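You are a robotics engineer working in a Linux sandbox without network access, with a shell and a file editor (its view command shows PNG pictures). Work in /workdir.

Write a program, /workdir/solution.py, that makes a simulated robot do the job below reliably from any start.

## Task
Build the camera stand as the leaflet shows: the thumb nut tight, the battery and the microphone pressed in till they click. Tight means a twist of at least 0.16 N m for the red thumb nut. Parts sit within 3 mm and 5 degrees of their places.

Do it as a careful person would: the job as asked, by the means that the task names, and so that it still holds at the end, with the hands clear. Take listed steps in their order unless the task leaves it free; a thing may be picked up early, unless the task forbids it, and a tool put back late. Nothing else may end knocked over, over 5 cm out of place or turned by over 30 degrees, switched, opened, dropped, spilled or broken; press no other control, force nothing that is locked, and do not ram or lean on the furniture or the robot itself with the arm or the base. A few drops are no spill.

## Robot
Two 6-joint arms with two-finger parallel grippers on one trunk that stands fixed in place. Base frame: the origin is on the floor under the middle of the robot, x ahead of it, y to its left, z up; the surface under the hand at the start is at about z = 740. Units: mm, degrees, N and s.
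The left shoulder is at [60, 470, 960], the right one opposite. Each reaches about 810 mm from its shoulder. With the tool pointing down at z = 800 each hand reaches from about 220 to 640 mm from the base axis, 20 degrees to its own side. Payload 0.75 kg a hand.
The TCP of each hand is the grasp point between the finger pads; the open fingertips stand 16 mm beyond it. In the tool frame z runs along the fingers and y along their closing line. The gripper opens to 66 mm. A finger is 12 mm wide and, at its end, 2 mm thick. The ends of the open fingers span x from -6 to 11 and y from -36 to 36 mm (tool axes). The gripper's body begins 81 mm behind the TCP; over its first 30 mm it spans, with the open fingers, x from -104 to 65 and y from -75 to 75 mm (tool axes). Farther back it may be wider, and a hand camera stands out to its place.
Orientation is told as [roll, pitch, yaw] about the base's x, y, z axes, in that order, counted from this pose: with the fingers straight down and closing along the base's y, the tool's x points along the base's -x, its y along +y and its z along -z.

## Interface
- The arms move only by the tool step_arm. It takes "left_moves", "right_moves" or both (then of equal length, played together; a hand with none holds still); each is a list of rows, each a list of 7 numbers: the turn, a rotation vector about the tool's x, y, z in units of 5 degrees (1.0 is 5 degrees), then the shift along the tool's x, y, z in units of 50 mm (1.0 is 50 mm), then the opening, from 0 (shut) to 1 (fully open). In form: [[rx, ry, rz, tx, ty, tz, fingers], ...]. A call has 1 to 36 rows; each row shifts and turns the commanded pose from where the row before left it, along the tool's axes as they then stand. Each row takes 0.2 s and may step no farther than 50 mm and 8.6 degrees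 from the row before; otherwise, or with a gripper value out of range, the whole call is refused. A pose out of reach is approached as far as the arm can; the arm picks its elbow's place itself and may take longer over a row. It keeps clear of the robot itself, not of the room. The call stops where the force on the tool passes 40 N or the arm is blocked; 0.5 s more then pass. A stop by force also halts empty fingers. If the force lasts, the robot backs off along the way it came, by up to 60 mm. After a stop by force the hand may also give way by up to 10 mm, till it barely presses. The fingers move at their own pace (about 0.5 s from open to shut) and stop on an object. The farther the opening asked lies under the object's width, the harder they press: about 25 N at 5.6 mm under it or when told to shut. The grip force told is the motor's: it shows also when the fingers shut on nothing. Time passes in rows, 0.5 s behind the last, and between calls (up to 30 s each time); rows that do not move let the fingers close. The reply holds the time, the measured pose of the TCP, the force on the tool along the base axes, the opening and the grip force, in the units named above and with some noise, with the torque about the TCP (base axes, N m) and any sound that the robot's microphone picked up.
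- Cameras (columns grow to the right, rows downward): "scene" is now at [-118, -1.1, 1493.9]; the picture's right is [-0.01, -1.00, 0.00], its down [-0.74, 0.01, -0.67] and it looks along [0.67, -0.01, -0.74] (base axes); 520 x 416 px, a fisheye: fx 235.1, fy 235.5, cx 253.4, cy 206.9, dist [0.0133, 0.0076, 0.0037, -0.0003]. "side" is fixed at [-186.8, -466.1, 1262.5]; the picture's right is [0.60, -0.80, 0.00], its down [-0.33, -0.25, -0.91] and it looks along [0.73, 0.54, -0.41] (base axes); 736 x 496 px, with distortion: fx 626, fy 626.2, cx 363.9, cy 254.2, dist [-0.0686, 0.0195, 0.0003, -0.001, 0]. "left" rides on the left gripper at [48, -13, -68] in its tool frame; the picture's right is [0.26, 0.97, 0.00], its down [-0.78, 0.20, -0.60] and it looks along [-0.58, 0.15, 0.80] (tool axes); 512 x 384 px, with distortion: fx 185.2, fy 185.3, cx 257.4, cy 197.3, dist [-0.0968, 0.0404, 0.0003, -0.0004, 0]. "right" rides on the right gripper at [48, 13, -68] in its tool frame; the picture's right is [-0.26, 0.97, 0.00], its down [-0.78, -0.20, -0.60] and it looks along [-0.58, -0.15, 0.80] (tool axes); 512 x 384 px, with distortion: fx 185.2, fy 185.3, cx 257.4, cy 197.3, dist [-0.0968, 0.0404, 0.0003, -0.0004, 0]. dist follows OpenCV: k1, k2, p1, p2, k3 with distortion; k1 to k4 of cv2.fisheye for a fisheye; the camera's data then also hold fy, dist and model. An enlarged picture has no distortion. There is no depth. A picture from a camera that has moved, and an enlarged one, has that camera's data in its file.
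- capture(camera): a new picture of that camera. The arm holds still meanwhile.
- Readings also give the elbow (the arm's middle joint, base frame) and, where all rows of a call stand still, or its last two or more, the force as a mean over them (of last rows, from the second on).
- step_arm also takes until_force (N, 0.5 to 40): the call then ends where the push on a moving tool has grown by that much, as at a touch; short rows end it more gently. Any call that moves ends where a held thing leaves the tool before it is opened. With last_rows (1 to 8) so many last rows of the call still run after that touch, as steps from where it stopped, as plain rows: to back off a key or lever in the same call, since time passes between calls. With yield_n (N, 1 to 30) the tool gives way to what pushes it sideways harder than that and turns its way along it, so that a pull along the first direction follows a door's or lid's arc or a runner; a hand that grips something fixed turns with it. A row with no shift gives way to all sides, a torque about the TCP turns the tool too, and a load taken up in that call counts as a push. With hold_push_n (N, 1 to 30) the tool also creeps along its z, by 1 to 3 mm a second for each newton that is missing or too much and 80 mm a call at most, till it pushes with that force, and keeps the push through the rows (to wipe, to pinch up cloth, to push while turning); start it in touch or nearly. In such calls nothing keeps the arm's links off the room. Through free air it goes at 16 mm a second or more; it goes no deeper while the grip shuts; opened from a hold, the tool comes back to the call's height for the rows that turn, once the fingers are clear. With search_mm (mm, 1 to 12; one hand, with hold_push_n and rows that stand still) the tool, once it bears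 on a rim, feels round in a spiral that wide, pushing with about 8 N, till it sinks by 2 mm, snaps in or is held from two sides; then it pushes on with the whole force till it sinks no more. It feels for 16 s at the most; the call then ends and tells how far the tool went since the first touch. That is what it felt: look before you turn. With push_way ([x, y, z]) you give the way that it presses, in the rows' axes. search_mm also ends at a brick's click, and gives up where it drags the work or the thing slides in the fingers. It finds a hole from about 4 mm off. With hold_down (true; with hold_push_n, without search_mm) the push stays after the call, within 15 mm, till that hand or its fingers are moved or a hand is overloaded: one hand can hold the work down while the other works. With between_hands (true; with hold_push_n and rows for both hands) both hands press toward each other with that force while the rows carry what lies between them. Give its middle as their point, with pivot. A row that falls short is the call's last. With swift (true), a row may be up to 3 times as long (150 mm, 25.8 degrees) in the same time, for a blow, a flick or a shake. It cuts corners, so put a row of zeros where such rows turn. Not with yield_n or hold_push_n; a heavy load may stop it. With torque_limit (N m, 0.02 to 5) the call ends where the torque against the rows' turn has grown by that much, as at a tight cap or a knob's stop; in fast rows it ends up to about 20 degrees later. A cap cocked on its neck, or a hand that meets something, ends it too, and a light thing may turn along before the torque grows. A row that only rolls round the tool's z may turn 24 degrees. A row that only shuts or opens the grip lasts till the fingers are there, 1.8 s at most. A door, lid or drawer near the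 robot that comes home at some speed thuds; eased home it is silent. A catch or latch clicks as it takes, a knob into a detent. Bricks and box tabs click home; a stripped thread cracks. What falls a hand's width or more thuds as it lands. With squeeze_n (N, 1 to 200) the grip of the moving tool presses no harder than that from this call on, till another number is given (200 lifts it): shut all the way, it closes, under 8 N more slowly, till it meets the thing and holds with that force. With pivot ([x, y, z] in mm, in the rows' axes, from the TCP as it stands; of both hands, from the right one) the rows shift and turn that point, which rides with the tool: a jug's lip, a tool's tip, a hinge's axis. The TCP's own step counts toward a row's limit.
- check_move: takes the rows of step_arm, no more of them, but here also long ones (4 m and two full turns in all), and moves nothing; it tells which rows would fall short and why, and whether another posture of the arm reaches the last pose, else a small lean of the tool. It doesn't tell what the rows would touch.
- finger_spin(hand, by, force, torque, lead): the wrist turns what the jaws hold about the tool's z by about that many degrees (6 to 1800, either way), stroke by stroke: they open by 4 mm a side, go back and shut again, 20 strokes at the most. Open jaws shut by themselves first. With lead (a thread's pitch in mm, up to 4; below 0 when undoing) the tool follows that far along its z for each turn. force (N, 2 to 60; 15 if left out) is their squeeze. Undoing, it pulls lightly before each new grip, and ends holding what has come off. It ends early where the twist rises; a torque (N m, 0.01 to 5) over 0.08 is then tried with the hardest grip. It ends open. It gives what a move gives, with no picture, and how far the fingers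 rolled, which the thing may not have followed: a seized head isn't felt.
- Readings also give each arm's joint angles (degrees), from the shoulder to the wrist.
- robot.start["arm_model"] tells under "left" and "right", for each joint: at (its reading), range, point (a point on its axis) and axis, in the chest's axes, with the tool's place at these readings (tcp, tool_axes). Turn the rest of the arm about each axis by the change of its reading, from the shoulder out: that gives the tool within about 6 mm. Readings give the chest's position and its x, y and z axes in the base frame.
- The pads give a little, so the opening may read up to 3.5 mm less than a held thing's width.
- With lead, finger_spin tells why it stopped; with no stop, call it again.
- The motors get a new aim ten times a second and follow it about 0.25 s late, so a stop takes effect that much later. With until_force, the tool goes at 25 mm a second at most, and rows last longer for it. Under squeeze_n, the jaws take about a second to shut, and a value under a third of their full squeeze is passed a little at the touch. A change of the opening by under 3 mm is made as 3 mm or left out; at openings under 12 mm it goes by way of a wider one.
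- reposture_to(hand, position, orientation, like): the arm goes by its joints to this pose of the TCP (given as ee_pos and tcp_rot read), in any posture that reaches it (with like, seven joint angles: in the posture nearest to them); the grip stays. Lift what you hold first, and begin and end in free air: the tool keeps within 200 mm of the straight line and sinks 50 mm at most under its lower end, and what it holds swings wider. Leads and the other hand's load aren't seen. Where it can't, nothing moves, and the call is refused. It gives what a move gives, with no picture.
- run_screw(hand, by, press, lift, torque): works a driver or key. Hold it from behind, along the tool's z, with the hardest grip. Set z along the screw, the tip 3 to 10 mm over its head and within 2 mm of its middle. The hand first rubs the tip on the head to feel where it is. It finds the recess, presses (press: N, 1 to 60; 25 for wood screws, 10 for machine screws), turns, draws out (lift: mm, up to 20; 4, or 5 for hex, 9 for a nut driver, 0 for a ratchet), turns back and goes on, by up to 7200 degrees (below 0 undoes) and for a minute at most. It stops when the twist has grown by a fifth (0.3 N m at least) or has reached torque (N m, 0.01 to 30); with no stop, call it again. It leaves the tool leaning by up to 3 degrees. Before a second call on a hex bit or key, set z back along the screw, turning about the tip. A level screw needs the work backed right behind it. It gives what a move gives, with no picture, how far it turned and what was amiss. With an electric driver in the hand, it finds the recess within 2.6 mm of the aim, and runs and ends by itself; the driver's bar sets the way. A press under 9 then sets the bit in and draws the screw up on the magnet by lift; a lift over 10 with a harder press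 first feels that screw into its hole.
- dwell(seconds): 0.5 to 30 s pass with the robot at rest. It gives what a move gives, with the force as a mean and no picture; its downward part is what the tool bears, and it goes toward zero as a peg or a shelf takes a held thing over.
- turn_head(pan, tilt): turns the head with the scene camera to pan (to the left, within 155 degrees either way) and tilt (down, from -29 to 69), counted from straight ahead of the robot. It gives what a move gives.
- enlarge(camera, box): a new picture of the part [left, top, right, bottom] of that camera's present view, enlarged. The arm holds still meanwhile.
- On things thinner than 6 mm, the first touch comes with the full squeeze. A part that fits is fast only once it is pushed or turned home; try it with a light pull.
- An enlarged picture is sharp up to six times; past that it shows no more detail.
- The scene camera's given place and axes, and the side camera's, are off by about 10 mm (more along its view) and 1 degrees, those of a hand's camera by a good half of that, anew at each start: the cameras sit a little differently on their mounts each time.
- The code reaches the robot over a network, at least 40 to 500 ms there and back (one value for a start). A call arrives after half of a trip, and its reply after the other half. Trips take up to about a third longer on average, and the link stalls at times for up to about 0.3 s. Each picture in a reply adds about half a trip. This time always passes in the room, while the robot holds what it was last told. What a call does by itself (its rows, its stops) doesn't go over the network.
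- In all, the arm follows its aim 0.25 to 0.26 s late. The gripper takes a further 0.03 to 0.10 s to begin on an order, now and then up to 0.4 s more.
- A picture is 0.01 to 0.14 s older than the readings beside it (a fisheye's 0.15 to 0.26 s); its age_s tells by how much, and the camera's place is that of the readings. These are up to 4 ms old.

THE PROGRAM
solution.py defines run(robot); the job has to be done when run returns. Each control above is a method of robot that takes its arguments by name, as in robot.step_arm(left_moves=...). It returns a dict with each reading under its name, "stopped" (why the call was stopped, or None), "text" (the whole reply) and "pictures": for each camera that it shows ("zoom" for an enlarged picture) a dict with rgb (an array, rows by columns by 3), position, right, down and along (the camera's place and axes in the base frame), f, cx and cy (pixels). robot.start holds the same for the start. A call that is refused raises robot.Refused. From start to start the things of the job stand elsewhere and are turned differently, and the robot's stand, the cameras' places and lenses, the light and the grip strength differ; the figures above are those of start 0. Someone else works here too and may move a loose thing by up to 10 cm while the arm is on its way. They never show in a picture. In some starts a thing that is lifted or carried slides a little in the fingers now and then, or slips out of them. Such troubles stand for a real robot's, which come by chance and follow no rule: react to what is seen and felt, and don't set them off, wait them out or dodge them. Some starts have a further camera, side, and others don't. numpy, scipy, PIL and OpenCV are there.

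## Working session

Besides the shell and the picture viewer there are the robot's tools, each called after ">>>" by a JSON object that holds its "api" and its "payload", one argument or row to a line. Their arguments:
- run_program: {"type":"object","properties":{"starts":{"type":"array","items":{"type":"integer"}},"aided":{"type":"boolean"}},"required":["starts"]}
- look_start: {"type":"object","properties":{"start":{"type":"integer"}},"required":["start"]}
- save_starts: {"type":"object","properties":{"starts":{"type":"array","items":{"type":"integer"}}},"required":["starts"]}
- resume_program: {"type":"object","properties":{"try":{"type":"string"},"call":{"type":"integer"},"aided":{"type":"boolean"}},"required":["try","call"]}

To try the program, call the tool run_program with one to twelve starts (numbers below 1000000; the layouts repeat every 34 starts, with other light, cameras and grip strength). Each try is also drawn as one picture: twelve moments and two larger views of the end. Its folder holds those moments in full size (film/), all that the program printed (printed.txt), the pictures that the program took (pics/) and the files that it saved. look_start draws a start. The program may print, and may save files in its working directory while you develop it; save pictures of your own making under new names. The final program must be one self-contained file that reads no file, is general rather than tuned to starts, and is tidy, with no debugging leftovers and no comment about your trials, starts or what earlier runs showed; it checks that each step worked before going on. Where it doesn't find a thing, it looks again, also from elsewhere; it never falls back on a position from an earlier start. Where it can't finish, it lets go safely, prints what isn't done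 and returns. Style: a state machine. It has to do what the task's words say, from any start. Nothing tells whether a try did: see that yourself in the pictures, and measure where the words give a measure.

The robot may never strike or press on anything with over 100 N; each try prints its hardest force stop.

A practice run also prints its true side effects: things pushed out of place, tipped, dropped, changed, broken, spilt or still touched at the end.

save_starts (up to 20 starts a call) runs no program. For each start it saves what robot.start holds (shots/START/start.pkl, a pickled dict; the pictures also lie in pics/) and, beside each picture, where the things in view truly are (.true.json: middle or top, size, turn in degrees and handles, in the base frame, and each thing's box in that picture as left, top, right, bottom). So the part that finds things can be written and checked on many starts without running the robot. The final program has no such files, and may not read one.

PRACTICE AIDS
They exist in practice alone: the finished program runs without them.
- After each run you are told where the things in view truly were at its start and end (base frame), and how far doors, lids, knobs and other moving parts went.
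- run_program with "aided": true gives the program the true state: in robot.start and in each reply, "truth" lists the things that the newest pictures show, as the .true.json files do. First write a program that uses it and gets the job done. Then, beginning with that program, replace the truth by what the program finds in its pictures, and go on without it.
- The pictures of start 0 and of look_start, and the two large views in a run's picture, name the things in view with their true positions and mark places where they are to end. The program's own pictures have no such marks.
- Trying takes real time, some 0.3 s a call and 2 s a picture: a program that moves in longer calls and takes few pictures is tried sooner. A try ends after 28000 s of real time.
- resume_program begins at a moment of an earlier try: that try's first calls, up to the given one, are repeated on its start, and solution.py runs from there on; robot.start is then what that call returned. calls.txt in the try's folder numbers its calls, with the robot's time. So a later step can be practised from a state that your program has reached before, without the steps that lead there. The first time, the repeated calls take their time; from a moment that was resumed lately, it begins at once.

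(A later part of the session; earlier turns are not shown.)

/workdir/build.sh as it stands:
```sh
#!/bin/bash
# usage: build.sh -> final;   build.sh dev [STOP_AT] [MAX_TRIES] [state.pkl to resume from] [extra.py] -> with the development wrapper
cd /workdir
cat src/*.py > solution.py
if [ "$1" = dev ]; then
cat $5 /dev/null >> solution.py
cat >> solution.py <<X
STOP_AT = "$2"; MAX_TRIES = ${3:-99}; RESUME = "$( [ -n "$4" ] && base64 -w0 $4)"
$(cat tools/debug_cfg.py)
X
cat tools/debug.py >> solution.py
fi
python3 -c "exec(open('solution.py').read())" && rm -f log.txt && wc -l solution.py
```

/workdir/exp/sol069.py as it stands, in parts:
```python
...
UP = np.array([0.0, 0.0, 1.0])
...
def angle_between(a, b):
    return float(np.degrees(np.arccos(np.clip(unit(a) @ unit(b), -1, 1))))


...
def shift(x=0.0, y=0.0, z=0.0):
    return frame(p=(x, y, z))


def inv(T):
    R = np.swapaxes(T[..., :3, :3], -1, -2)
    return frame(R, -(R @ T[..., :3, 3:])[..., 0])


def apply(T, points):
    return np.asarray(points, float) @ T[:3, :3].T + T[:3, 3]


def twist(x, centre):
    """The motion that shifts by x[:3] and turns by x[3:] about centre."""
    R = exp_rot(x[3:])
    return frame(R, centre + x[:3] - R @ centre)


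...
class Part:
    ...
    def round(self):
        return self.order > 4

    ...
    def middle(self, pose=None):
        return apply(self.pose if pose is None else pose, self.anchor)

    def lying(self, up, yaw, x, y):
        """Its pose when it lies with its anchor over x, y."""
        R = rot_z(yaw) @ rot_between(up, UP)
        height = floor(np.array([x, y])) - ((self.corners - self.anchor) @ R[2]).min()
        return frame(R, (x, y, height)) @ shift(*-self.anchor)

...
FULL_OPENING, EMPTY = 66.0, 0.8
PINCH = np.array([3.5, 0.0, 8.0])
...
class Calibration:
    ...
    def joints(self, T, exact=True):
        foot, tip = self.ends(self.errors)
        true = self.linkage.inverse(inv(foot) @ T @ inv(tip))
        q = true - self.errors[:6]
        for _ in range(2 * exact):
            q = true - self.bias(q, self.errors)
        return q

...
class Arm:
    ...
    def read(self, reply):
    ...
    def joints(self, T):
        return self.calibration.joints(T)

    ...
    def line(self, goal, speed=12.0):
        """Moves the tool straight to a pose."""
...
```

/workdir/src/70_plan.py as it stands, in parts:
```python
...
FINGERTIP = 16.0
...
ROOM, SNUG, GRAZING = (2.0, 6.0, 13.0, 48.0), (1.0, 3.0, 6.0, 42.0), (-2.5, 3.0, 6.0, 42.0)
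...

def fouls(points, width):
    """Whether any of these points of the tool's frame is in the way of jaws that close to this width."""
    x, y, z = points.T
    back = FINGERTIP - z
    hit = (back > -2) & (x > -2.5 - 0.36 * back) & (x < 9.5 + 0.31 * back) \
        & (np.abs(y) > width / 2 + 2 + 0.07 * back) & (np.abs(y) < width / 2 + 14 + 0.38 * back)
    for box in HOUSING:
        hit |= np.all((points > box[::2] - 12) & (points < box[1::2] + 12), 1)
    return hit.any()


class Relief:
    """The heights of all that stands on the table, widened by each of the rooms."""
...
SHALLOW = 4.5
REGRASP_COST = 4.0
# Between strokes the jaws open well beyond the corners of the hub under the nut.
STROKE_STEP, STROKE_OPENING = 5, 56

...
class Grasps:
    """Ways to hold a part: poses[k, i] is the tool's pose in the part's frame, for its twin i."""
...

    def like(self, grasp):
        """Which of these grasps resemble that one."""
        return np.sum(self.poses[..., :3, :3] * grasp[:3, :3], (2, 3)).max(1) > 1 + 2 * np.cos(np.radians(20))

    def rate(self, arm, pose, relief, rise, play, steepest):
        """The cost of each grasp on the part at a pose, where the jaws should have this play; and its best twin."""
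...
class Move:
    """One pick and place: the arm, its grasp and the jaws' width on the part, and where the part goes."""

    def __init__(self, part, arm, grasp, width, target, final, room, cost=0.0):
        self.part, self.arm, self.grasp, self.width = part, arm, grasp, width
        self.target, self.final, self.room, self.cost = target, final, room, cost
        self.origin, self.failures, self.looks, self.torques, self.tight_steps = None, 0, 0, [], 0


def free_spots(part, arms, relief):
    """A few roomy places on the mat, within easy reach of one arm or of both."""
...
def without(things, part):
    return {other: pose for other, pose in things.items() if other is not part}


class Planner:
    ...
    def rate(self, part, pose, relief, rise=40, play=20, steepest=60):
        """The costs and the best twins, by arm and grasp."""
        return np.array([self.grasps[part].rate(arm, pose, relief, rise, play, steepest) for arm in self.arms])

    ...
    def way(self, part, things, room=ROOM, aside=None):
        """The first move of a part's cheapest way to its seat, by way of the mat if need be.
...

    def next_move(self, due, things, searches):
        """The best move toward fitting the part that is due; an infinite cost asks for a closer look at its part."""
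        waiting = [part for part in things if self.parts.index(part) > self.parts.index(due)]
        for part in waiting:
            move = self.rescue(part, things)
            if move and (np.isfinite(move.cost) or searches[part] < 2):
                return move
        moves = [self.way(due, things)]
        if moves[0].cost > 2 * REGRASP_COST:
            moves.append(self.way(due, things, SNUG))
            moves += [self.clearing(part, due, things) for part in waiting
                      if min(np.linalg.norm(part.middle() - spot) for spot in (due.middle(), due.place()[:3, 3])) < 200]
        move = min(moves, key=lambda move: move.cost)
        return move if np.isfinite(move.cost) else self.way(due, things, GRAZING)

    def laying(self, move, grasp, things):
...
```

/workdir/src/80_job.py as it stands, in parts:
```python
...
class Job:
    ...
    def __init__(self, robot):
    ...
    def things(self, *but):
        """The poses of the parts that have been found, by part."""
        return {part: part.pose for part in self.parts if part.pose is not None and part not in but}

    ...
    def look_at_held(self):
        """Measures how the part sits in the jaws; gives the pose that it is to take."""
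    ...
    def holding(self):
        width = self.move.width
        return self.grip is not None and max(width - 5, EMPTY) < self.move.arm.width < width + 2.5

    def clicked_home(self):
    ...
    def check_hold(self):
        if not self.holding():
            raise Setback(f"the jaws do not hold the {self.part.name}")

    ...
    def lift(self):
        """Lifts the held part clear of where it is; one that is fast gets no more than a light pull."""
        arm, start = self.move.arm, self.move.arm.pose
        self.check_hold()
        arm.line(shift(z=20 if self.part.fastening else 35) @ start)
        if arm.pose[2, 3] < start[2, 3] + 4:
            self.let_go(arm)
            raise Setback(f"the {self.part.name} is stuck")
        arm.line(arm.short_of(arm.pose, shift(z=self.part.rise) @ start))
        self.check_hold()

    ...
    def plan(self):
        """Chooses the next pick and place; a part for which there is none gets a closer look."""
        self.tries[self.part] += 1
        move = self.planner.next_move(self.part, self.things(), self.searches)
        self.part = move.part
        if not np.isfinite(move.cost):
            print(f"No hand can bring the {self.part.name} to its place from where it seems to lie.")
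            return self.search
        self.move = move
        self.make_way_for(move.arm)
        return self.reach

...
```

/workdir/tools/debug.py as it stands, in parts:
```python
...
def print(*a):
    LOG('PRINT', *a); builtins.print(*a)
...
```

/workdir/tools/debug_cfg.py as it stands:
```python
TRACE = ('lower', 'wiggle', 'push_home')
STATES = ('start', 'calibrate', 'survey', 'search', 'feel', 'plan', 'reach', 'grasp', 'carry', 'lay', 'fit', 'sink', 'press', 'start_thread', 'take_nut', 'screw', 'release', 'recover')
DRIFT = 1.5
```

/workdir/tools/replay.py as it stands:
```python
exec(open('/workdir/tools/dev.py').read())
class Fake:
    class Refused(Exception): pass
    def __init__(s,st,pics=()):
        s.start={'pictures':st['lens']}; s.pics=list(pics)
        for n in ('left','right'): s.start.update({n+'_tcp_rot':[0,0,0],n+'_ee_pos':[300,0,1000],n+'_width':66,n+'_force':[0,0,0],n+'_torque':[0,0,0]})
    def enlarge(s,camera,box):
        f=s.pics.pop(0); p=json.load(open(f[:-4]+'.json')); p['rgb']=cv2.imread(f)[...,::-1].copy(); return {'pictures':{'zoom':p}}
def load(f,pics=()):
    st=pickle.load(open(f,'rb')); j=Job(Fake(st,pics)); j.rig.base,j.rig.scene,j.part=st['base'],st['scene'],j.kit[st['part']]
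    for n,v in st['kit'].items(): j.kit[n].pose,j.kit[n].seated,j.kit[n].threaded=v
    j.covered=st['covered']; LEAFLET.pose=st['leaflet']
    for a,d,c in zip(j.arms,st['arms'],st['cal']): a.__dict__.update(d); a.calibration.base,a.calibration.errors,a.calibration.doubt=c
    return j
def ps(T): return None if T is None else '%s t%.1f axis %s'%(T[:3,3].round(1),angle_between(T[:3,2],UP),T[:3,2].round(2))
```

>>> {"api": "run_program", "payload": {
  "starts": [4035,4137,4069]
}}

```text
start 4035: the program ran to its end; ended at 359 s after 115 calls; force stops 0; side effects: rig battery is still touched; picture: runs/071_start4035/film.png
truly, at the start (base frame, mm): square column middle [598.0, 422.0, 836.0], turned -90.0 degrees; black arm middle [440.0, 520.0, 764.0], turned -89.0 degrees; steel counterweight middle [563.0, -416.0, 752.0], turned 23.0 degrees; ring light middle [703.0, -286.0, 755.0], turned 9.0 degrees; blue camera middle [392.0, -247.0, 770.0], turned 17.0 degrees; orange battery middle [723.0, 392.0, 753.0], turned -45.0 degrees; red thumb nut middle [495.0, -366.0, 747.0], turned 5.0 degrees; microphone middle [639.0, 14.0, 761.0], turned -64.0 degrees
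truly, at the end (base frame, mm): square column middle [598.0, 422.0, 836.0], turned -90.0 degrees; black arm middle [440.0, 520.0, 764.0], turned -89.0 degrees; steel counterweight middle [563.0, -416.0, 752.0], turned 23.0 degrees; ring light middle [703.0, -286.0, 755.0], turned 9.0 degrees; blue camera middle [392.0, -247.0, 770.0], turned 17.0 degrees; orange battery middle [519.0, 165.0, 804.0], turned -89.0 degrees; red thumb nut middle [495.0, -366.0, 747.0], turned 5.0 degrees; microphone middle [478.0, 301.0, 761.0], turned -30.0 degrees; steel foot middle [518.0, 62.0, 771.0], turned -90.0 degrees; project board middle [523.0, 60.0, 759.0], turned -90.0 degrees; leaflet middle [828.0, 23.0, 873.0], turned -95.0 degrees
No hand can bring the microphone to its place from where it seems to lie.
seated ['foot'] tries [0, 3, 0, 0, 0, 0, 0, 0, 1] real 356

start 4137: the program ran to its end; ended at 1025 s after 281 calls; force stops 0; side effects: none; picture: runs/071_start4137/film.png
truly, at the start (base frame, mm): square column middle [598.0, 422.0, 836.0], turned -90.0 degrees; black arm middle [440.0, 520.0, 764.0], turned -89.0 degrees; steel counterweight middle [563.0, -416.0, 752.0], turned 23.0 degrees; ring light middle [703.0, -286.0, 755.0], turned 9.0 degrees; blue camera middle [392.0, -247.0, 770.0], turned 17.0 degrees; orange battery middle [723.0, 392.0, 753.0], turned -45.0 degrees; red thumb nut middle [495.0, -366.0, 747.0], turned 5.0 degrees; microphone middle [639.0, 14.0, 761.0], turned -64.0 degrees; steel foot middle [518.0, 63.0, 771.0], turned -90.0 degrees; project board middle [523.0, 60.0, 759.0], turned -90.0 degrees
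truly, at the end (base frame, mm): square column middle [598.0, 422.0, 836.0], turned -90.0 degrees; black arm middle [440.0, 520.0, 764.0], turned -89.0 degrees; steel counterweight middle [563.0, -416.0, 752.0], turned 23.0 degrees; ring light middle [703.0, -286.0, 755.0], turned 9.0 degrees; blue camera middle [392.0, -247.0, 770.0], turned 17.0 degrees; orange battery middle [765.0, 465.0, 753.0], turned -45.0 degrees; red thumb nut middle [495.0, -366.0, 747.0], turned 5.0 degrees; microphone middle [443.0, 299.0, 761.0], turned 151.0 degrees
No hand can bring the microphone to its place from where it seems to lie.
Setback: the left arm cannot go straight on.
Setback: the battery is not where it was.
No hand can bring the battery to its place from where it seems to lie.
No hand can bring the battery to its place from where it seems to lie.
No hand can bring the battery to its place from where it seems to lie.
No hand can bring the battery to its place from where it seems to lie.
No hand can bring the battery to its place from where it seems to lie.
No hand can bring the battery to its place from where it seems to lie.
Not done: the battery is not fitted.
Not done: the column is not fitted.
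Not done: the arm is not fitted.
Not done: the thumb nut is not fitted.
Not done: the counterweight is not fitted.
Not done: the ring light is not fitted.
Not done: the camera is not fitted.
Not done: the microphone is not fitted.
seated ['foot'] tries [0, 16, 0, 0, 0, 0, 0, 0, 1] real 934

start 4069: the program ran to its end; ended at 365 s after 124 calls; force stops 0; side effects: rig battery is still touched; picture: runs/071_start4069/film.png
truly, at the start (base frame, mm): square column middle [598.0, 422.0, 836.0], turned -90.0 degrees; black arm middle [440.0, 520.0, 764.0], turned -89.0 degrees; steel counterweight middle [563.0, -416.0, 752.0], turned 23.0 degrees; ring light middle [703.0, -286.0, 755.0], turned 9.0 degrees; blue camera middle [392.0, -247.0, 770.0], turned 17.0 degrees; orange battery middle [723.0, 392.0, 753.0], turned -45.0 degrees; red thumb nut middle [495.0, -366.0, 747.0], turned 5.0 degrees; microphone middle [639.0, 14.0, 761.0], turned -64.0 degrees; steel foot middle [518.0, 63.0, 771.0], turned -90.0 degrees; project board middle [523.0, 60.0, 759.0], turned -90.0 degrees
truly, at the end (base frame, mm): square column middle [598.0, 422.0, 836.0], turned -90.0 degrees; black arm middle [440.0, 520.0, 764.0], turned -89.0 degrees; steel counterweight middle [563.0, -416.0, 752.0], turned 23.0 degrees; ring light middle [703.0, -286.0, 755.0], turned 9.0 degrees; blue camera middle [392.0, -247.0, 770.0], turned 17.0 degrees; orange battery middle [519.0, 167.0, 800.0], turned -90.0 degrees; red thumb nut middle [495.0, -366.0, 747.0], turned 5.0 degrees; microphone middle [450.0, 277.0, 761.0], turned 121.0 degrees; steel foot middle [518.0, 62.0, 771.0], turned -90.0 degrees; project board middle [523.0, 60.0, 759.0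], turned -90.0 degrees; leaflet middle [828.0, 23.0, 873.0], turned -95.0 degrees
No hand can bring the microphone to its place from where it seems to lie.
seated ['foot'] tries [0, 3, 0, 0, 0, 0, 0, 0, 1] real 363
```

```bash
cd /workdir && sed -n 101,200p src/30_parts.py; grep -n 'PRINT\|== plan\|move \|find batt' runs/071_start4137/log.txt | head -40; ls runs/071_start4137/s; grep -n -A6 'def twist(' src/10_geom.py
```

```text
class Part:
    """A part of the kit, and what is known of it at present.

    anchor: the middle of its main patch of colour. order: how many turns about its z leave it the same.
    ups: its directions that can point up when it lies about; the steady ones come first.
    pinches: (point, closing axis, width) for the fingertips. seat: its pose on the part named base.
    travel: how far it moves from the first touch to its seat. fastening: what is done to it there.
    can_be_felt: it is small enough to be hidden by a cloth, and stands firm under a touch on its flat top.
    """

    def __init__(self, name, mesh, colour, anchor, order, ups, steady, pinches, base, seat, travel, fastening=None):
        self.name, self.mesh, self.colour, self.anchor = name, mesh, colour, np.array(anchor, float)
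        self.order, self.ups, self.steady, self.pinches = order, unit(ups), steady, pinches
        self.base, self.seat, self.travel, self.fastening = base, seat, travel, fastening
        self.corners = np.unique(mesh.quads.reshape(-1, 3).round(2), axis=0)
        self.skin = mesh.surface(3.0)[0]
        self.dabs, faces = mesh.surface(3.0 * np.sqrt(len(self.skin) / 150))
        self.dab_colours = mesh.colours[faces]
        self.radius = np.linalg.norm(self.corners - self.anchor, axis=1).max()
        self.sprawl = np.linalg.norm((self.corners - self.anchor) @ rot_between(self.ups[0], UP)[:2].T, axis=1).max()
        self.twins = frame(rot_z(np.arange(order) * 360 / order))
        self.rise = max(45.0, travel + 25)
        self.entry = 2.0 if fastening == "thread" else 4.0
        self.sway = 2.0 if name in ("ring light", "thumb nut") else 0.8
        self.can_be_felt = name in ("battery", "thumb nut", "counterweight")
        self.play = spread(0.3, 0.7) if base else spread((0.7, 0.7, 0.05), (0.05, 0.05, 0.3))
        self.pose, self.ink, self.threaded, self.seated = None, np.zeros(4), False, False
        self.sightings, self.felt = [], False

    @property
    def round(self):
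        return self.order > 4

    def found_at(self, pose, felt=False):
        """Notes that the part has been seen, or felt, lying loose at a new pose."""
        self.pose, self.ink, self.threaded, self.seated = pose, np.zeros(4), False, False
        self.sightings, self.felt = self.sightings + [self.middle()], felt

    def left_its_place(self):
        self.pose, self.felt = None, False

    def chain(self):
        """The parts that carry this one in the stand, from the foot up, and itself."""
        return (self.base.chain() if self.base else ()) + (self,)

    def place(self):
        """Its pose in the finished stand."""
        return self.base.place() @ self.seat if self.base else self.pose

    def middle(self, pose=None):
        return apply(self.pose if pose is None else pose, self.anchor)

    def lying(self, up, yaw, x, y):
        """Its pose when it lies with its anchor over x, y."""
        R = rot_z(yaw) @ rot_between(up, UP)
        height = floor(np.array([x, y])) - ((self.corners - self.anchor) @ R[2]).min()
        return frame(R, (x, y, height)) @ shift(*-self.anchor)

    def yaws(self, up, step):
        """The turns about the vertical that give different looks."""
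        if up[2] > 0.999:
            return [0.0] if self.round else np.arange(0, 360 / self.order, step)
        return np.arange(0, 360, step)

    def nearest_twin(self, pose, like):
        """Of the poses that look the same as pose, the one nearest to like."""
        M = pose[:3, :3].T @ like[:3, :3]
        turn = np.degrees(np.arctan2(M[1, 0] - M[0, 1], M[0, 0] + M[1, 1]))
        if not self.round:
            turn = np.round(turn * self.order / 360) * 360 / self.order
        return pose @ frame(rot_z(turn))


def make_kit():
    """The parts by their names, in the leaflet's order."""
    X, Y, Z = np.eye(3)
    parts = [
        Part("foot", foot_mesh(), BLACK, (-5, 2.5, FOOT), 1, [Z], 1, [], None, np.eye(4), 0),
        Part("battery", Mesh().block(ORANGE, 28, 13, 0, 26, 1.3), ORANGE, (0, 0, 13), 2, [Z, Y, X, -Z], 2,
             [((0, 0, 23), Y, 26), ((0, 0, 23), X, 56), ((0, 0, 13), X, 56), ((0, 0, 13), Z, 26)],
             "foot", shift(*TRAY, FOOT), 10, "click"),
        Part("column", column_mesh(), STEEL, (0, 0, 80), 4, [Z, X], 2,
             [((0, 0, 85), Y, 20), ((0, 0, 120), Y, 20)], "foot", shift(*SOCKET, FOOT), 34),
        Part("arm", arm_mesh(), BLACK, (CRADLE, 0, 9), 1, [Z], 1,
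             [((0, 0, 13), Y, 30), ((0, 0, 18), X, 30)], "column", frame(rot_z(-90), (0, 0, 140)), 22),
        Part("thumb nut", nut_mesh(), RED, (0, 0, 9), 24, [Z, X], 1,
             [((0, 0, 11.5), Y, 30)], "column", shift(0, 0, 162.4), 11.6, "thread"),
        Part("counterweight", tube_mesh(STEEL, (19, 0), (19, 24), (5.5, 24), (4.3, 22.8), (4.3, 0)), STEEL,
             (0, 0, 12), 24, [Z, X], 1, [((0, 0, 14), Y, 38)], "arm", shift(PIN, 0, 7.2), 30),
        Part("ring light", tube_mesh(STEEL, (64, 0), (64, 17), (63, 18), (46.6, 18), (45.6, 17), (45.6, 0), n=64),
             STEEL, (0, 0, 14), 36, [Z], 1, [((0, 54.8, 13), Y, 18.4), ((0, 54.8, 16), Y, 18.4)],
             "arm", shift(CRADLE, 0, 7), 9),
        Part("camera", camera_mesh(), BLUE, (0, 0, 28), 2, [Z, Y, X, -Z, (0, 0.81, 0.59), (0.58, 0, 0.81)], 3,
             [((0, 0, 34), Y, 42), ((0, 0, 34), X, 60), ((0, 0, 28), X, 60)],
             "arm", shift(CRADLE, 0, -6.1), 10.3),
        Part("microphone", microphone_mesh(), BLACK, (0, 0, 46), 24, [X, (0.95, 0, -0.3), (0.75, 0, 0.66), Z], 1,
             [((0, 0, 44), Y, 24), ((0, 0, 51), Y, 24), ((0, 0, 24), Y, 16), ((0, 0, 4.5), Y, 3.4)],
             "camera", shift(0, 0, 29), 14, "click"),
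    ]
    kit = {part.name: part for part in parts}
27:  91.3   78   find battery 0.79 [200.  331.7   0.4] t1.0 y45
37:  91.3  138 == plan battery call 16
38:  91.3  142 PRINT No hand can bring the microphone to its place from where it seems to lie.
72: 353.6  336 == plan battery call 44
73: 353.6  354   move microphone left cost 14.3 snug w 24.0 RELAY [-40.2 243.   21. ] t90.0 y28 tilts 41 40 [ 35.  67.  42.  21.  31. -44.] [ 46.  33. 116. -68.  41. 135.]
81: 419.2  380 PRINT Setback: the left arm cannot go straight on.
100: 438.2  434 == plan battery call 59
101: 438.2  451   move microphone left cost 12.4  w 24.0 RELAY [-57.  259.8  21. ] t90.0 y150 tilts 36 35 [ 37.  68.  39.   7.  35. 147.] [ 44.  39.  99. -41.  57. -47.]
136: 559.3  534 == plan battery call 82
137: 559.3  537   move battery left cost 4.0  w 26 final tilts 46 45 [ 19.  68.  44. -51.  54. -88.] [ 45.  39. 100. -82.  29. -62.]
143: 595.9  548 PRINT Setback: the battery is not where it was.
150: 615.7  565   find battery 0.77 [232.4 414.3  13. ] t90.0 y45
160: 615.7  589 == plan battery call 90
161: 615.7  593 PRINT No hand can bring the battery to its place from where it seems to lie.
164: 653.9  603   find battery 0.59 [240.4 404.2   1.1] t0.4 y45
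167: 666.4  616   find battery 0.64 [241.3 405.3   0.2] t0.2 y45
183: 679.3  644 == plan battery call 96
184: 679.3  648 PRINT No hand can bring the battery to its place from where it seems to lie.
186: 679.3  648   find battery 0.00 None
188: 709.2  662   find battery 0.14 [  13.1 -504.3   20.4] t104.7 y153
190: 735.7  677   find battery 0.02 [-182.5  420.7   12.7] t90.4 y-174
192: 741.5  683   find battery 0.47 [233.2 414.2  12.6] t90.2 y45
195: 756.1  697   find battery 0.63 [232.3 414.6  12.9] t89.8 y45
211: 768.4  721 == plan battery call 106
212: 768.4  724 PRINT No hand can bring the battery to its place from where it seems to lie.
215: 792.8  732   find battery 0.78 [250.9 396.4  12.4] t89.7 y-135
218: 809.0  745   find battery 0.72 [250.5 396.2  12.8] t89.7 y-135
234: 821.3  770 == plan battery call 111
235: 821.3  773 PRINT No hand can bring the battery to its place from where it seems to lie.
238: 850.9  782   find battery 0.60 [240.6 404.3   1. ] t0.3 y45
241: 862.4  792   find battery 0.65 [241.4 405.3   0. ] t0.3 y45
257: 874.4  815 == plan battery call 117
258: 874.4  819 PRINT No hand can bring the battery to its place from where it seems to lie.
260: 874.4  819   find battery 0.00 None
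262: 900.3  829   find battery 0.15 [  14.6 -505.5   17.7] t104.6 y154
264: 923.6  841   find battery 0.02 [-177.2  423.5   24.3] t169.6 y62
266: 928.6  846   find battery 0.42 [233.2 414.3  12.7] t90.0 y45
269: 942.1  857   find battery 0.65 [250.7 396.2  13. ] t90.2 y-135
285: 953.7  884 == plan battery call 127
286: 953.7  886 PRINT No hand can bring the battery to its place from where it seems to lie.
0040_plan_batt.pkl
0040_search_micr.pkl
0091_plan_batt.pkl
0116_plan_batt.pkl
0150_plan_batt.pkl
0165_plan_batt.pkl
0165_search_batt.pkl
0182_plan_batt.pkl
0182_search_batt.pkl
0207_plan_batt.pkl
0207_search_batt.pkl
0223_plan_batt.pkl
0223_search_batt.pkl
0240_plan_batt.pkl
0240_search_batt.pkl
0265_plan_batt.pkl
0265_search_batt.pkl
82:def twist(x, centre):
83-    """The motion that shifts by x[:3] and turns by x[3:] about centre."""
84-    R = exp_rot(x[3:])
85-    return frame(R, centre + x[:3] - R @ centre)
86-
87-
88-def twist_between(A, B, centre):
```

```bash
cd /workdir && cp -r src /tmp/src_before_askew && python3 - <<'E'
def sub(f,a,b):
    s=open(f).read(); assert s.count(a)==1,(f,a,s.count(a)); open(f,'w').write(s.replace(a,b))
f='src/70_plan.py'
sub(f,'''REGRASP_COST = 4.0
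''','''REGRASP_COST = 4.0
SKEWS = -45, -35, -25, -15, 15, 25, 35, 45
''')
sub(f,'''    def like(self, grasp):
''','''    def askew(self, part, up):
        """These grasps turned about a part's upward direction, with the jaws wide enough to pass round it."""
        skin, turned = np.r_[part.skin, part.corners], []
        level = (self.poses[..., :3, 2] @ up < -0.25) & (np.abs(self.poses[..., :3, 1] @ up) < 0.14)
        for (kind, twin), angle in itertools.product(np.argwhere(level), SKEWS):
            proper = self.poses[kind, twin]
            G = twist(np.r_[0, 0, 0, angle * up], apply(proper, PINCH)) @ proper
            points = apply(inv(G), skin)
            widths = (width for width in np.arange(self.widths[kind] + 4, 58, 6) if not fouls(points, width - 4))
            turned += [([G], width, self.costs[kind] + abs(angle) / 30) for width in itertools.islice(widths, 1)]
        return Grasps(*zip(*turned)) if turned else self

    def like(self, grasp):
''')
sub(f,'''    def __init__(self, part, arm, grasp, width, target, final, room, cost=0.0):
        self.part, self.arm, self.grasp, self.width = part, arm, grasp, width
''','''    def __init__(self, part, arm, grasp, width, target, final, room, cost=0.0, askew=False):
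        self.part, self.arm, self.grasp, self.width, self.askew = part, arm, grasp, width, askew
''')
sub(f,'''    def next_move(self, due, things, searches):
''','''    def fetching(self, move, things):
        """In place of a move that cannot be made: the jaws close on its part askew, and set it on the mat."""
        part, options = move.part, [move]
        pose, relief = things[part], Relief(without(things, part), SNUG)
        grasps = self.grasps[part].askew(part, pose[2, :3])
        for arm in self.arms:
            start, twins = grasps.rate(arm, pose, relief, part.rise, 20, 75)
            kind = np.argmin(start)
            grasp, width = grasps.poses[kind, twins[kind]], grasps.widths[kind]
            spots = free_spots(part, [arm, arm], relief) if np.isfinite(start[kind]) else []
            for spot, yaw in itertools.product(spots, range(0, 360, 20)):
                place = part.lying(pose[2, :3], yaw, *spot)
                cost = start[kind] + Grasps([[grasp]], [width], [0]).rate(arm, place, relief, 40, 20, 75)[0][0]
                options.append(Move(part, arm, grasp, width, place, False, SNUG, cost, askew=True))
        return min(options, key=lambda option: option.cost)

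    def next_move(self, due, things, searches):
''')
sub(f,'''            if move and (np.isfinite(move.cost) or searches[part] < 2):
''','''            if move and move.cost == np.inf and searches[part]:
                move = self.fetching(move, things)
            if move and (move.cost < np.inf or searches[part] < 2):
''')
sub(f,'''        return move if np.isfinite(move.cost) else self.way(due, things, GRAZING)
''','''        if move.cost == np.inf:
            move = self.way(due, things, GRAZING)
        return self.fetching(move, things) if move.cost == np.inf and searches[due] else move
''')
f='src/80_job.py'
sub(f,'''        width = self.move.width
        return self.grip is not None and max(width - 5, EMPTY) < self.move.arm.width < width + 2.5
''','''        least = EMPTY if self.move.askew else max(self.move.width - 5, EMPTY)
        return self.grip is not None and least < self.move.arm.width < self.move.width + 2.5
''')
sub(f,'''        self.check_hold()
        self.move.target = self.look_at_held()
        tool =''','''        self.check_hold()
        if self.move.askew:
            return self.lay
        self.move.target = self.look_at_held()
        tool =''')
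sub(f,'''        if not np.isfinite(move.cost):
            print(f"No hand''','''        if move.cost == np.inf:
            print(f"No hand''')
E
cat > /tmp/r5.py <<'E'
exec(open('/workdir/tools/replay.py').read())
for f in ('0182','0207'):
    j=load('runs/071_start4137/s/%s_plan_batt.pkl'%f); b=j.battery; j.searches[b]=1; t=time.time()
    m=j.planner.next_move(b,j.things(),j.searches); A=b.pose@m.grasp; B=m.target@m.grasp
    print(ps(b.pose),'|',m.part.name,m.arm.name,round(m.cost,1),m.askew,m.width,ps(m.target),m.arm.joints(A).round(),m.arm.joints(B).round(),angle_between(A[:3,2],-UP),m.grasp[:3,1],apply(m.grasp,PINCH),time.time()-t)
j=load('runs/070_start4035/s/0040_plan_batt.pkl'); mic=j.kit['microphone']; p0=mic.pose
for a in (13,30,60,90):
    mic.pose=twist(np.r_[0,0,0,0,0,a],mic.middle(p0))@p0; t=time.time()
    m=j.planner.fetching(Move(mic,j.arms[0],np.eye(4),1,np.eye(4),False,ROOM,np.inf),j.things()); A=mic.pose@m.grasp
    print(a,m.arm.name,round(m.cost,1),m.askew,m.width,ps(m.target),m.arm.joints(A).round(),angle_between(A[:3,2],-UP),m.grasp[:3,1],apply(m.grasp,PINCH),time.time()-t)
E
time python3 /tmp/r5.py
```

```text
[241.3 405.3   0.2] t0.2 axis [0. 0. 1.] | battery left 4.3 True 54 [-120.   139.9    9.1] t0.2 axis [0. 0. 1.] [ 1. 64. 45. -1. 33.  3.] [ 55.  35. 104. -47.  50. 125.] 34.769901955012365 [0.71 0.71 0.  ] [-2.58  0.   26.69] 4.42650294303894
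[241.5 405.3  -0. ] t0.3 axis [-0.    0.01  1.  ] | battery left 4.3 True 54 [-120.   139.9    9.2] t0.3 axis [-0.  0.  1.] [ 1. 64. 45. -0. 33.  3.] [ 55.  35. 104. -47.  50. 126.] 34.783860407036464 [0.71 0.71 0.  ] [-2.58 -0.   26.69] 4.391132354736328
13 left inf False 1 [0. 0. 0.] t0.0 axis [0. 0. 1.] [ 41.  89.  15. -35. 161. -32.] 90.17491638592254 [0. 1. 0.] [3.5 0.  8. ] 1.3220720291137695
30 left inf False 1 [0. 0. 0.] t0.0 axis [0. 0. 1.] [ 37.  89.  15.  13. 164.  14.] 90.17491638592254 [0. 1. 0.] [3.5 0.  8. ] 1.5822091102600098
60 left inf False 1 [0. 0. 0.] t0.0 axis [0. 0. 1.] [ 29.  89.  15.  63. 149.  62.] 90.17491638592254 [0. 1. 0.] [3.5 0.  8. ] 1.9196970462799072
90 left inf False 1 [0. 0. 0.] t0.0 axis [0. 0. 1.] [ 23.  90.  15.  78. 127.  72.] 90.17491638592254 [0. 1. 0.] [3.5 0.  8. ] 1.7001676559448242
real	0m26.683s
user	0m26.080s
sys	0m0.632s
```

```bash
cd /workdir && cat > /tmp/r6.py <<'E'
exec(open('/workdir/tools/replay.py').read())
def top(j,part,n=8):
    th=j.things(); pose=th[part]; relief=Relief(without(th,part),SNUG); up=pose[2,:3]
    g=j.planner.grasps[part].askew(part,up); print(len(g.poses),np.unique(g.widths))
    arm=j.arms[0]; c,tw=g.rate(arm,pose,relief,part.rise,20,75); print('finite',np.isfinite(c).sum())
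    for k in np.argsort(c)[:n]:
        G=g.poses[k,0]; A=pose@G; print('%.2f own %.2f w%d'%(c[k],g.costs[k],g.widths[k]),G[:3,1],apply(G,PINCH),'tilt %.0f'%angle_between(A[:3,2],-UP),arm.joints(A).round())
j=load('runs/071_start4137/s/0182_plan_batt.pkl'); top(j,j.battery,30)
j=load('runs/070_start4035/s/0040_plan_batt.pkl'); mic=j.kit['microphone']; p0=mic.pose
th=j.things(); g=j.planner.grasps[mic]; c,tw=g.rate(j.arms[0],p0,Relief(without(th,mic),SNUG),mic.rise,20,75)
for k in np.flatnonzero(np.isfinite(c)):
    G=g.poses[k,tw[k]]; A=p0@G; print('%.2f'%c[k],A[:3,1],apply(G,PINCH),'tilt %.0f'%angle_between(A[:3,2],-UP),j.arms[0].joints(A).round())
E
time python3 /tmp/r6.py
```

```text
826 [30 36 42 48 54]
finite 1
3.26 own 3.30 w54 [0.71 0.71 0.  ] [-2.58  0.   26.69] tilt 35 [ 1. 64. 45. -1. 33.  3.]
inf own 2.97 w48 [ 0.57 -0.82  0.  ] [ 1.16 -0.   27.35] tilt 15 [  -4.   76.   15.   15.   90. -102.]
inf own 3.30 w54 [ 0.71 -0.71  0.  ] [ 1.16  0.   27.35] tilt 15 [ -4.  76.  15.  15.  88. -92.]
inf own 3.30 w54 [0.71 0.71 0.  ] [-0.78  0.   27.43] tilt 10 [ 0. 76. 15. -0. 77.  3.]
inf own 2.97 w42 [0.57 0.82 0.  ] [-0.78  0.   27.43] tilt 10 [ 1. 76. 15. -2. 77. 13.]
inf own 2.63 w36 [0.42 0.91 0.  ] [-0.78  0.   27.43] tilt 10 [ 1. 76. 15. -4. 78. 24.]
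inf own 2.30 w36 [0.26 0.97 0.  ] [-0.78  0.   27.43] tilt 10 [ 2. 76. 15. -5. 78. 34.]
inf own 2.30 w30 [-0.26  0.97 -0.  ] [-0.78  0.   27.43] tilt 10 [ 3. 76. 15. -9. 82. 65.]
inf own 2.63 w36 [-0.42  0.91 -0.  ] [-0.78 -0.   27.43] tilt 10 [  3.  76.  15. -10.  84.  76.]
inf own 2.97 w42 [-0.57  0.82 -0.  ] [-1.16 -0.   27.35] tilt 15 [  5.  76.  15. -15.  85.  87.]
inf own 3.30 w54 [-0.71  0.71 -0.  ] [-1.16 -0.   27.35] tilt 15 [  5.  76.  15. -15.  88.  97.]
inf own 3.30 w54 [-0.71 -0.71 -0.  ] [ 1.16 -0.   27.35] tilt 15 [   0.   76.   15.   -0.  102. -178.]
inf own 2.97 w42 [-0.57 -0.82 -0.  ] [ 1.16 -0.   27.35] tilt 15 [  -0.   76.   15.    2.  101. -168.]
inf own 2.63 w36 [-0.42 -0.91 -0.  ] [ 1.16 -0.   27.35] tilt 15 [  -1.   76.   15.    5.  101. -158.]
inf own 2.30 w36 [-0.26 -0.97 -0.  ] [ 1.16 -0.   27.35] tilt 15 [  -2.   76.   15.    7.  100. -149.]
inf own 2.30 w36 [ 0.26 -0.97  0.  ] [ 1.16 -0.   27.35] tilt 15 [  -3.   76.   15.   13.   95. -121.]
inf own 2.63 w36 [ 0.42 -0.91  0.  ] [ 1.16  0.   27.35] tilt 15 [  -4.   76.   15.   14.   93. -111.]
inf own 2.97 w48 [ 0.57 -0.82  0.  ] [ 1.54  0.   27.23] tilt 20 [  -5.   77.   15.   20.   91. -103.]
inf own 3.30 w54 [ 0.71 -0.71  0.  ] [ 1.54 -0.   27.23] tilt 20 [ -5.  77.  15.  20.  88. -94.]
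inf own 3.30 w54 [0.71 0.71 0.  ] [-1.16  0.   27.35] tilt 15 [ 0. 76. 15. -0. 72.  3.]
inf own 2.97 w48 [0.57 0.82 0.  ] [-1.16 -0.   27.35] tilt 15 [ 1. 76. 15. -3. 72. 14.]
inf own 2.63 w36 [0.42 0.91 0.  ] [-1.16  0.   27.35] tilt 15 [ 2. 76. 15. -6. 73. 25.]
inf own 2.30 w36 [0.26 0.97 0.  ] [-1.16 -0.   27.35] tilt 15 [ 3. 76. 15. -8. 74. 36.]
inf own 2.30 w36 [-0.26  0.97 -0.  ] [-1.16 -0.   27.35] tilt 15 [  4.  76.  15. -14.  80.  67.]
inf own 2.63 w36 [-0.42  0.91 -0.  ] [-1.16 -0.   27.35] tilt 15 [  4.  76.  15. -14.  82.  77.]
inf own 2.97 w42 [-0.57  0.82 -0.  ] [-1.54 -0.   27.23] tilt 20 [  6.  77.  15. -20.  85.  89.]
inf own 3.30 w54 [-0.71  0.71 -0.  ] [-1.54 -0.   27.23] tilt 20 [  6.  77.  15. -20.  88.  98.]
inf own 3.30 w54 [-0.71 -0.71 -0.  ] [ 1.54 -0.   27.23] tilt 20 [   0.   77.   15.   -0.  106. -178.]
inf own 2.97 w42 [-0.57 -0.82 -0.  ] [ 1.54 -0.   27.23] tilt 20 [  -1.   77.   15.    3.  106. -168.]
inf own 2.63 w36 [-0.42 -0.91 -0.  ] [ 1.54 -0.   27.23] tilt 20 [  -1.   77.   15.    7.  105. -158.]
3.58 [0.87 0.42 0.26] [ 3.33 -0.89 46.89] tilt 42 [ 36.  67.  42.  15.  28. -41.]
3.48 [0.87 0.42 0.26] [ 3.33 -0.89 53.89] tilt 42 [ 36.  65.  46.  16.  26. -43.]
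3.56 [0.87 0.42 0.26] [ 3.56 -0.95 53.58] tilt 38 [ 37.  68.  39.   7.  34. -34.]
3.63 [-0.87 -0.42 -0.26] [ 3.56 -0.95 53.58] tilt 38 [ 36.  67.  42.   8.  32. 145.]
real	0m8.836s
user	0m8.680s
sys	0m0.328s
```

```bash
cd /workdir && python3 - <<'E'
def sub(f,a,b):
    s=open(f).read(); assert s.count(a)==1,(f,a,s.count(a)); open(f,'w').write(s.replace(a,b))
f='src/70_plan.py'
sub(f,'''def fouls(points, width):
    """Whether any of these points of the tool's frame is in the way of jaws that close to this width."""
    x, y, z = points.T
    back = FINGERTIP - z
    hit = (back > -2) & (x > -2.5 - 0.36 * back) & (x < 9.5 + 0.31 * back) \\
        & (np.abs(y) > width / 2 + 2 + 0.07 * back) & (np.abs(y) < width / 2 + 14 + 0.38 * back)
''','''def in_line_with_fingers(points):
    """Which of these points of the tool's frame the fingers cover, seen along their closing line."""
    x, back = points[:, 0], FINGERTIP - points[:, 2]
    return (back > -2) & (x > -2.5 - 0.36 * back) & (x < 9.5 + 0.31 * back)


def fouls(points, width):
    """Whether any of these points of the tool's frame is in the way of jaws that close to this width."""
    outside, back = np.abs(points[:, 1]) - width / 2, FINGERTIP - points[:, 2]
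    hit = in_line_with_fingers(points) & (outside > 2 + 0.07 * back) & (outside < 14 + 0.38 * back)
''')
sub(f,'''@ up) < 0.14)''','''@ up) < 0.3)''')
sub(f,'''            widths = (width for width in np.arange(self.widths[kind] + 4, 58, 6) if not fouls(points, width - 4))
            turned += [([G], width, self.costs[kind] + abs(angle) / 30) for width in itertools.islice(widths, 1)]
''','''            across = points[in_line_with_fingers(points), 1]
            if len(across) and np.ptp(across) < FULL_OPENING - 8:
                turned.append(([G @ shift(y=(across.min() + across.max()) / 2)], 2 * np.ceil(np.ptp(across) / 2),
                               self.costs[kind] + abs(angle) / 15))
''')
E
sed -i 's/top(j,j.battery,30)/top(j,j.battery,12)/; /^th=j.things/,$d' /tmp/r6.py; cat >> /tmp/r6.py <<'E'
for a in (13,30,60):
    mic.pose=twist(np.r_[0,0,0,0,0,a],mic.middle(p0))@p0; t=time.time(); top(j,mic,2); print(time.time()-t)
E
time python3 /tmp/r6.py
```

```text
1488 [30. 32. 34. 36. 38. 40. 42. 44. 46. 48. 50. 52. 54. 56. 58.]
finite 5
3.32 own 3.00 w56 [0.71 0.71 0.  ] [-0.37 -0.37 23.  ] tilt 35 [ 0. 65. 44. -0. 34.  3.]
3.96 own 4.30 w56 [ 0.71  0.71 -0.  ] [-0.36 -0.36 23.  ] tilt 35 [ 0. 65. 45. -0. 33.  3.]
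4.01 own 4.80 w54 [0.71 0.71 0.  ] [-2.7  -0.12 26.69] tilt 35 [ 1. 64. 45. -1. 33.  3.]
4.24 own 4.60 w54 [ 0.71  0.71 -0.  ] [-0.89 -0.89 13.  ] tilt 35 [ 0. 66. 44. -0. 32.  3.]
4.65 own 6.10 w54 [ 0.71  0.71 -0.  ] [-2.7  -0.11 26.69] tilt 35 [ 1. 64. 46. -0. 33.  3.]
inf own 6.40 w54 [ 0.71 -0.71 -0.  ] [-2.84 -0.6  15.9 ] tilt 50 [ 14.  83.  15. -48.  93. -73.]
inf own 6.40 w54 [ 0.71  0.71 -0.  ] [ 2.58 -0.87 15.89] tilt 50 [  0.  82.  15.   0. 131.   2.]
inf own 6.40 w54 [-0.71  0.71  0.  ] [ 2.52  0.93 15.89] tilt 50 [-13.  83.  15.  48.  92.  78.]
inf own 6.40 w54 [-0.71 -0.71  0.  ] [-2.76  0.69 15.9 ] tilt 50 [   1.   60.   66.   -7.    2. -170.]
inf own 6.40 w54 [ 0.71 -0.71 -0.  ] [-2.96 -0.72 15.59] tilt 55 [ 14.  84.  15. -53.  95. -72.]
inf own 6.40 w54 [ 0.71  0.71 -0.  ] [ 2.7  -0.99 15.58] tilt 55 [  0.  83.  15.   0. 135.   2.]
inf own 6.40 w54 [-0.71  0.71  0.  ] [ 2.64  1.05 15.57] tilt 55 [-14.  84.  15.  53.  94.  77.]
8632 [ 6. 14. 16. 18. 20. 22. 24. 26. 28. 30. 32. 34. 36. 38. 40. 42. 44. 46. 48. 50.]
finite 6
3.98 own 3.10 w28 [ 0.26  0.93 -0.25] [ 3.67  0.35 53.56] tilt 42 [ 35.  66.  46.  19.  27. -47.]
4.14 own 3.10 w28 [-0.26 -0.93  0.25] [ 3.88  0.21 53.27] tilt 38 [ 36.  67.  41.  10.  33. 141.]
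0.7162973880767822
8632 [ 6. 14. 16. 18. 20. 22. 24. 26. 28. 30. 32. 34. 36. 38. 40. 42. 44. 46. 48. 50.]
finite 7
3.90 own 3.77 w30 [ 0.    0.91 -0.42] [ 3.19  3.26 52.66] tilt 45 [ 33.  67.  44.  36.  31. -49.]
4.41 own 3.77 w30 [ 0.26  0.88 -0.41] [ 4.38  1.8  52.3 ] tilt 38 [ 38.  68.  38.   1.  34. -24.]
0.720585823059082
8632 [ 6. 14. 16. 18. 20. 22. 24. 26. 28. 30. 32. 34. 36. 38. 40. 42. 44. 46. 48. 50.]
finite 0
inf own 3.00 w38 [ 0.    0.71 -0.71] [ 0.    1.04 42.96] tilt 75 [  34.   68.   63.  149.   27. -154.]
inf own 2.33 w32 [ 0.    0.82 -0.57] [-0.   -0.39 44.27] tilt 75 [  38.   67.   65.  177.   26. -176.]
0.7234930992126465
real	0m9.298s
user	0m9.175s
sys	0m0.320s
```

```bash
cd /workdir && ./build.sh dev press 99 runs/071_start4137/s/0182_plan_batt.pkl
```

```text
2834 solution.py
```

>>> {"api": "resume_program", "payload": {
  "try": "071_start4137",
  "call": 182
}}

```text
start 4137: the program ran to its end; ended at 927 s after 97 calls; force stops 0; side effects: rig battery is still touched; picture: runs/072_start4137/film.png
truly, at the start (base frame, mm): square column middle [598.0, 422.0, 836.0], turned -90.0 degrees; black arm middle [440.0, 520.0, 764.0], turned -89.0 degrees; steel counterweight middle [563.0, -416.0, 752.0], turned 23.0 degrees; ring light middle [703.0, -286.0, 755.0], turned 9.0 degrees; blue camera middle [392.0, -247.0, 770.0], turned 17.0 degrees; orange battery middle [723.0, 392.0, 753.0], turned -45.0 degrees; red thumb nut middle [495.0, -366.0, 747.0], turned 5.0 degrees; microphone middle [639.0, 14.0, 761.0], turned -64.0 degrees; steel foot middle [518.0, 63.0, 771.0], turned -90.0 degrees; project board middle [523.0, 60.0, 759.0], turned -90.0 degrees
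truly, at the end (base frame, mm): square column middle [598.0, 422.0, 836.0], turned -90.0 degrees; black arm middle [440.0, 520.0, 764.0], turned -89.0 degrees; steel counterweight middle [563.0, -416.0, 752.0], turned 23.0 degrees; ring light middle [703.0, -286.0, 755.0], turned 9.0 degrees; blue camera middle [392.0, -247.0, 770.0], turned 17.0 degrees; orange battery middle [518.0, 167.0, 773.0], turned 90.0 degrees; red thumb nut middle [495.0, -366.0, 747.0], turned 5.0 degrees; microphone middle [443.0, 299.0, 761.0], turned 151.0 degrees; steel foot middle [518.0, 62.0, 771.0], turned -90.0 degrees; project board middle [523.0, 60.0, 759.0], turned -90.0 degrees; leaflet middle [828.0, 23.0, 873.0], turned -95.0 degrees
No hand can bring the battery to its place from where it seems to lie.
seated ['foot'] tries [0, 4, 0, 0, 0, 0, 0, 0, 0] real 539
```

```bash
cd /workdir && grep -v 'fit#\|weigh#' runs/072_start4137/log.txt | cut -c1-220 | head -70
```

```text
   0.0  352 == plan battery call None
   0.0  356 PRINT No hand can bring the battery to its place from where it seems to lie.
   0.0  356 == search battery call None
 714.5  366   find battery 0.62 [240.2 403.8   1.3] t0.5 y45
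 726.8  380   find battery 0.68 [241.3 405.3   0.1] t0.2 y45
 726.8  380 == survey battery call 5
 741.4  398   find counterweight 0.29 [216.9 160.8   0.2] t0.7 y1
 741.4  405   find counterweight 0.31 [-21.8 -28.5  20.1] t4.0 y-2
 741.4  407     print 0.27 z1.0 [0.27] [52]
 741.4  407     print -0.02 z-0.0 [-0.02] [76]
 741.4  407   ink [ 0.27  0.    0.   -0.02] turned 0
 741.4  407   survey#4
 741.4  407 == plan battery call 6
 741.4  411   move battery left cost 4.5 snug w 56.0 RELAY [-120.   139.9    9.1] t0.2 y80 tilts 35 35 [ 0. 65. 44. -0. 34.  3.] [ 55.  35. 104. -48.  49. 126.]
 741.4  411 == reach battery call 6
 772.5  420     print 0.39 z1.0 [0.35, 0.42] [46, 46]
 772.5  420     print -0.05 z0.0 [-0.04, -0.05] [57, 57]
 772.5  420   ink [ 0.47  0.    0.   -0.05] turned 0
 777.1  423     print 0.35 z1.0 [0.32, 0.37] [50, 50]
 777.1  423     print -0.04 z-0.0 [-0.04, -0.04] [54, 54]
 777.1  423   ink [ 0.49  0.    0.   -0.06] turned 0
 782.1  425   settle l from [-0.5  1.  -3.   0.2 -0.   0.1] to [-0.1 -0.4 -0.2 -0.2  0.4  0.2] calls 2
 787.6  428   settle l from [ 0.1 -0.3 -2.9 -0.1  0.2 -0.2] to [ 0.4 -0.  -1.   0.   0.3 -0. ] calls 2
 787.6  428 == grasp battery call 15
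 793.9  431   width 25.1
 793.9  431 == carry battery call 18
 805.7  438 == lay battery call 20
 818.8  449     lower z 3.7 1.5 1.2 0.9 0.8 0.7 0.7 0.8 | Fz 2 2 4 8 8 12 13 15
 818.8  449       end [ 1.4 -0.8  0.8] [ 0.5 -0.2  0. ] F [-3.5  3.  15. ] M [0.02 0.13 0.12] w 25.1
 824.8  453 == survey battery call 33
 835.3  463   find battery 0.69 [-121.8  150.2   22.5] t89.7 y34
 835.3  472   find counterweight 0.36 [  45.4 -468.1    0. ] t0.1 y-1
 835.3  481   find counterweight 0.31 [  43.1 -466.1    0.7] t2.4 y1
 835.3  482     print 0.37 z1.0 [0.37] [35]
 835.3  482   ink [0.37 0.   0.   0.  ] turned 90
 835.3  483   survey#13
 835.3  483 == plan battery call 35
 835.3  485   move battery left cost 0.1  w 26 final tilts 1 0 [  40.   33.  100.   -2.   45. -103.] [34. 51. 62. -0. 65. 36.]
 835.3  485 == reach battery call 35
 866.4  493     print 0.43 z1.0 [0.39, 0.47] [15, 15]
 866.4  493   ink [0.54 0.   0.   0.  ] turned 0
 870.9  497     print 0.42 z1.0 [0.42, 0.43] [22, 22]
 870.9  497   ink [0.59 0.   0.   0.  ] turned 0
 874.4  498   settle l from [ 0.7 -0.5  0.1 -0.  -0.3 -0.2] to [-0.4  0.1 -0.   0.2 -0.1  0.3] calls 1
 881.4  502   settle l from [-0.5  0.7 -0.5  0.   0.1  0. ] to [ 0.1  0.2 -0.2 -0.1 -0.1 -0.2] calls 3
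 881.4  502 == grasp battery call 44
 887.4  506   width 25.1
 887.4  506 == carry battery call 47
 897.8  516     print 0.45 z1.0 [0.45, 0.46, 0.0] [26, 26, 42]
 897.8  516   held: off [ 1.   0.8 34.   0.6  0.  -0.2] target moved [ 0.  -0.7 -0.1 -0.   0.  -0.1] grip [ 0.2  0.2  0.  -0.4 -0.1  0.3] w 25.1
 897.8  516 == fit battery call 49
 905.6  523     print 0.45 z1.0 [0.44, 0.46, 0.0] [26, 26, 41]
 905.6  523   held: off [ 0.5 -0.2 13.5 -0.1  0.1  0.1] target moved [-0.  -0.1 -0.  -0.  -0.   0. ] grip [ 0.5  0.4  0.2 -0.4  0.   0.3] w 25.1
 915.6  528   settle l from [-0.5  0.2 -0.5  0.1 -0.1 -0.1] to [-0.2  0.3 -0.3  0.2 -0.2 -0.2] calls 5
 926.8  539     lower z 11.3 8.9 8.6 5.5 5.3 4.8 1.8 1.8 1.7 1.6 | Fz 1 5 2 2 2 3 8 11 13
 926.8  539       end [ 0.1 -0.   1.6] [-0.   0.1  0.1] F [-9.7  6.  13.1] M [ 0.23  0.24 -0.06] w 25.1
 926.8  539 END {'foot': '[0. 0. 0.] t0.0 y0', 'column': '[ 75. 362.   9.] t0.0 y0', 'arm': '[-83.5 510.2   3.6] t2.8 y-89', 'thumb nut': '[ -28.7 -425.7    0.1] t0.4 y1', 'counterweight': '[  46.1 -462.3    0. ] t0.1 y3
```

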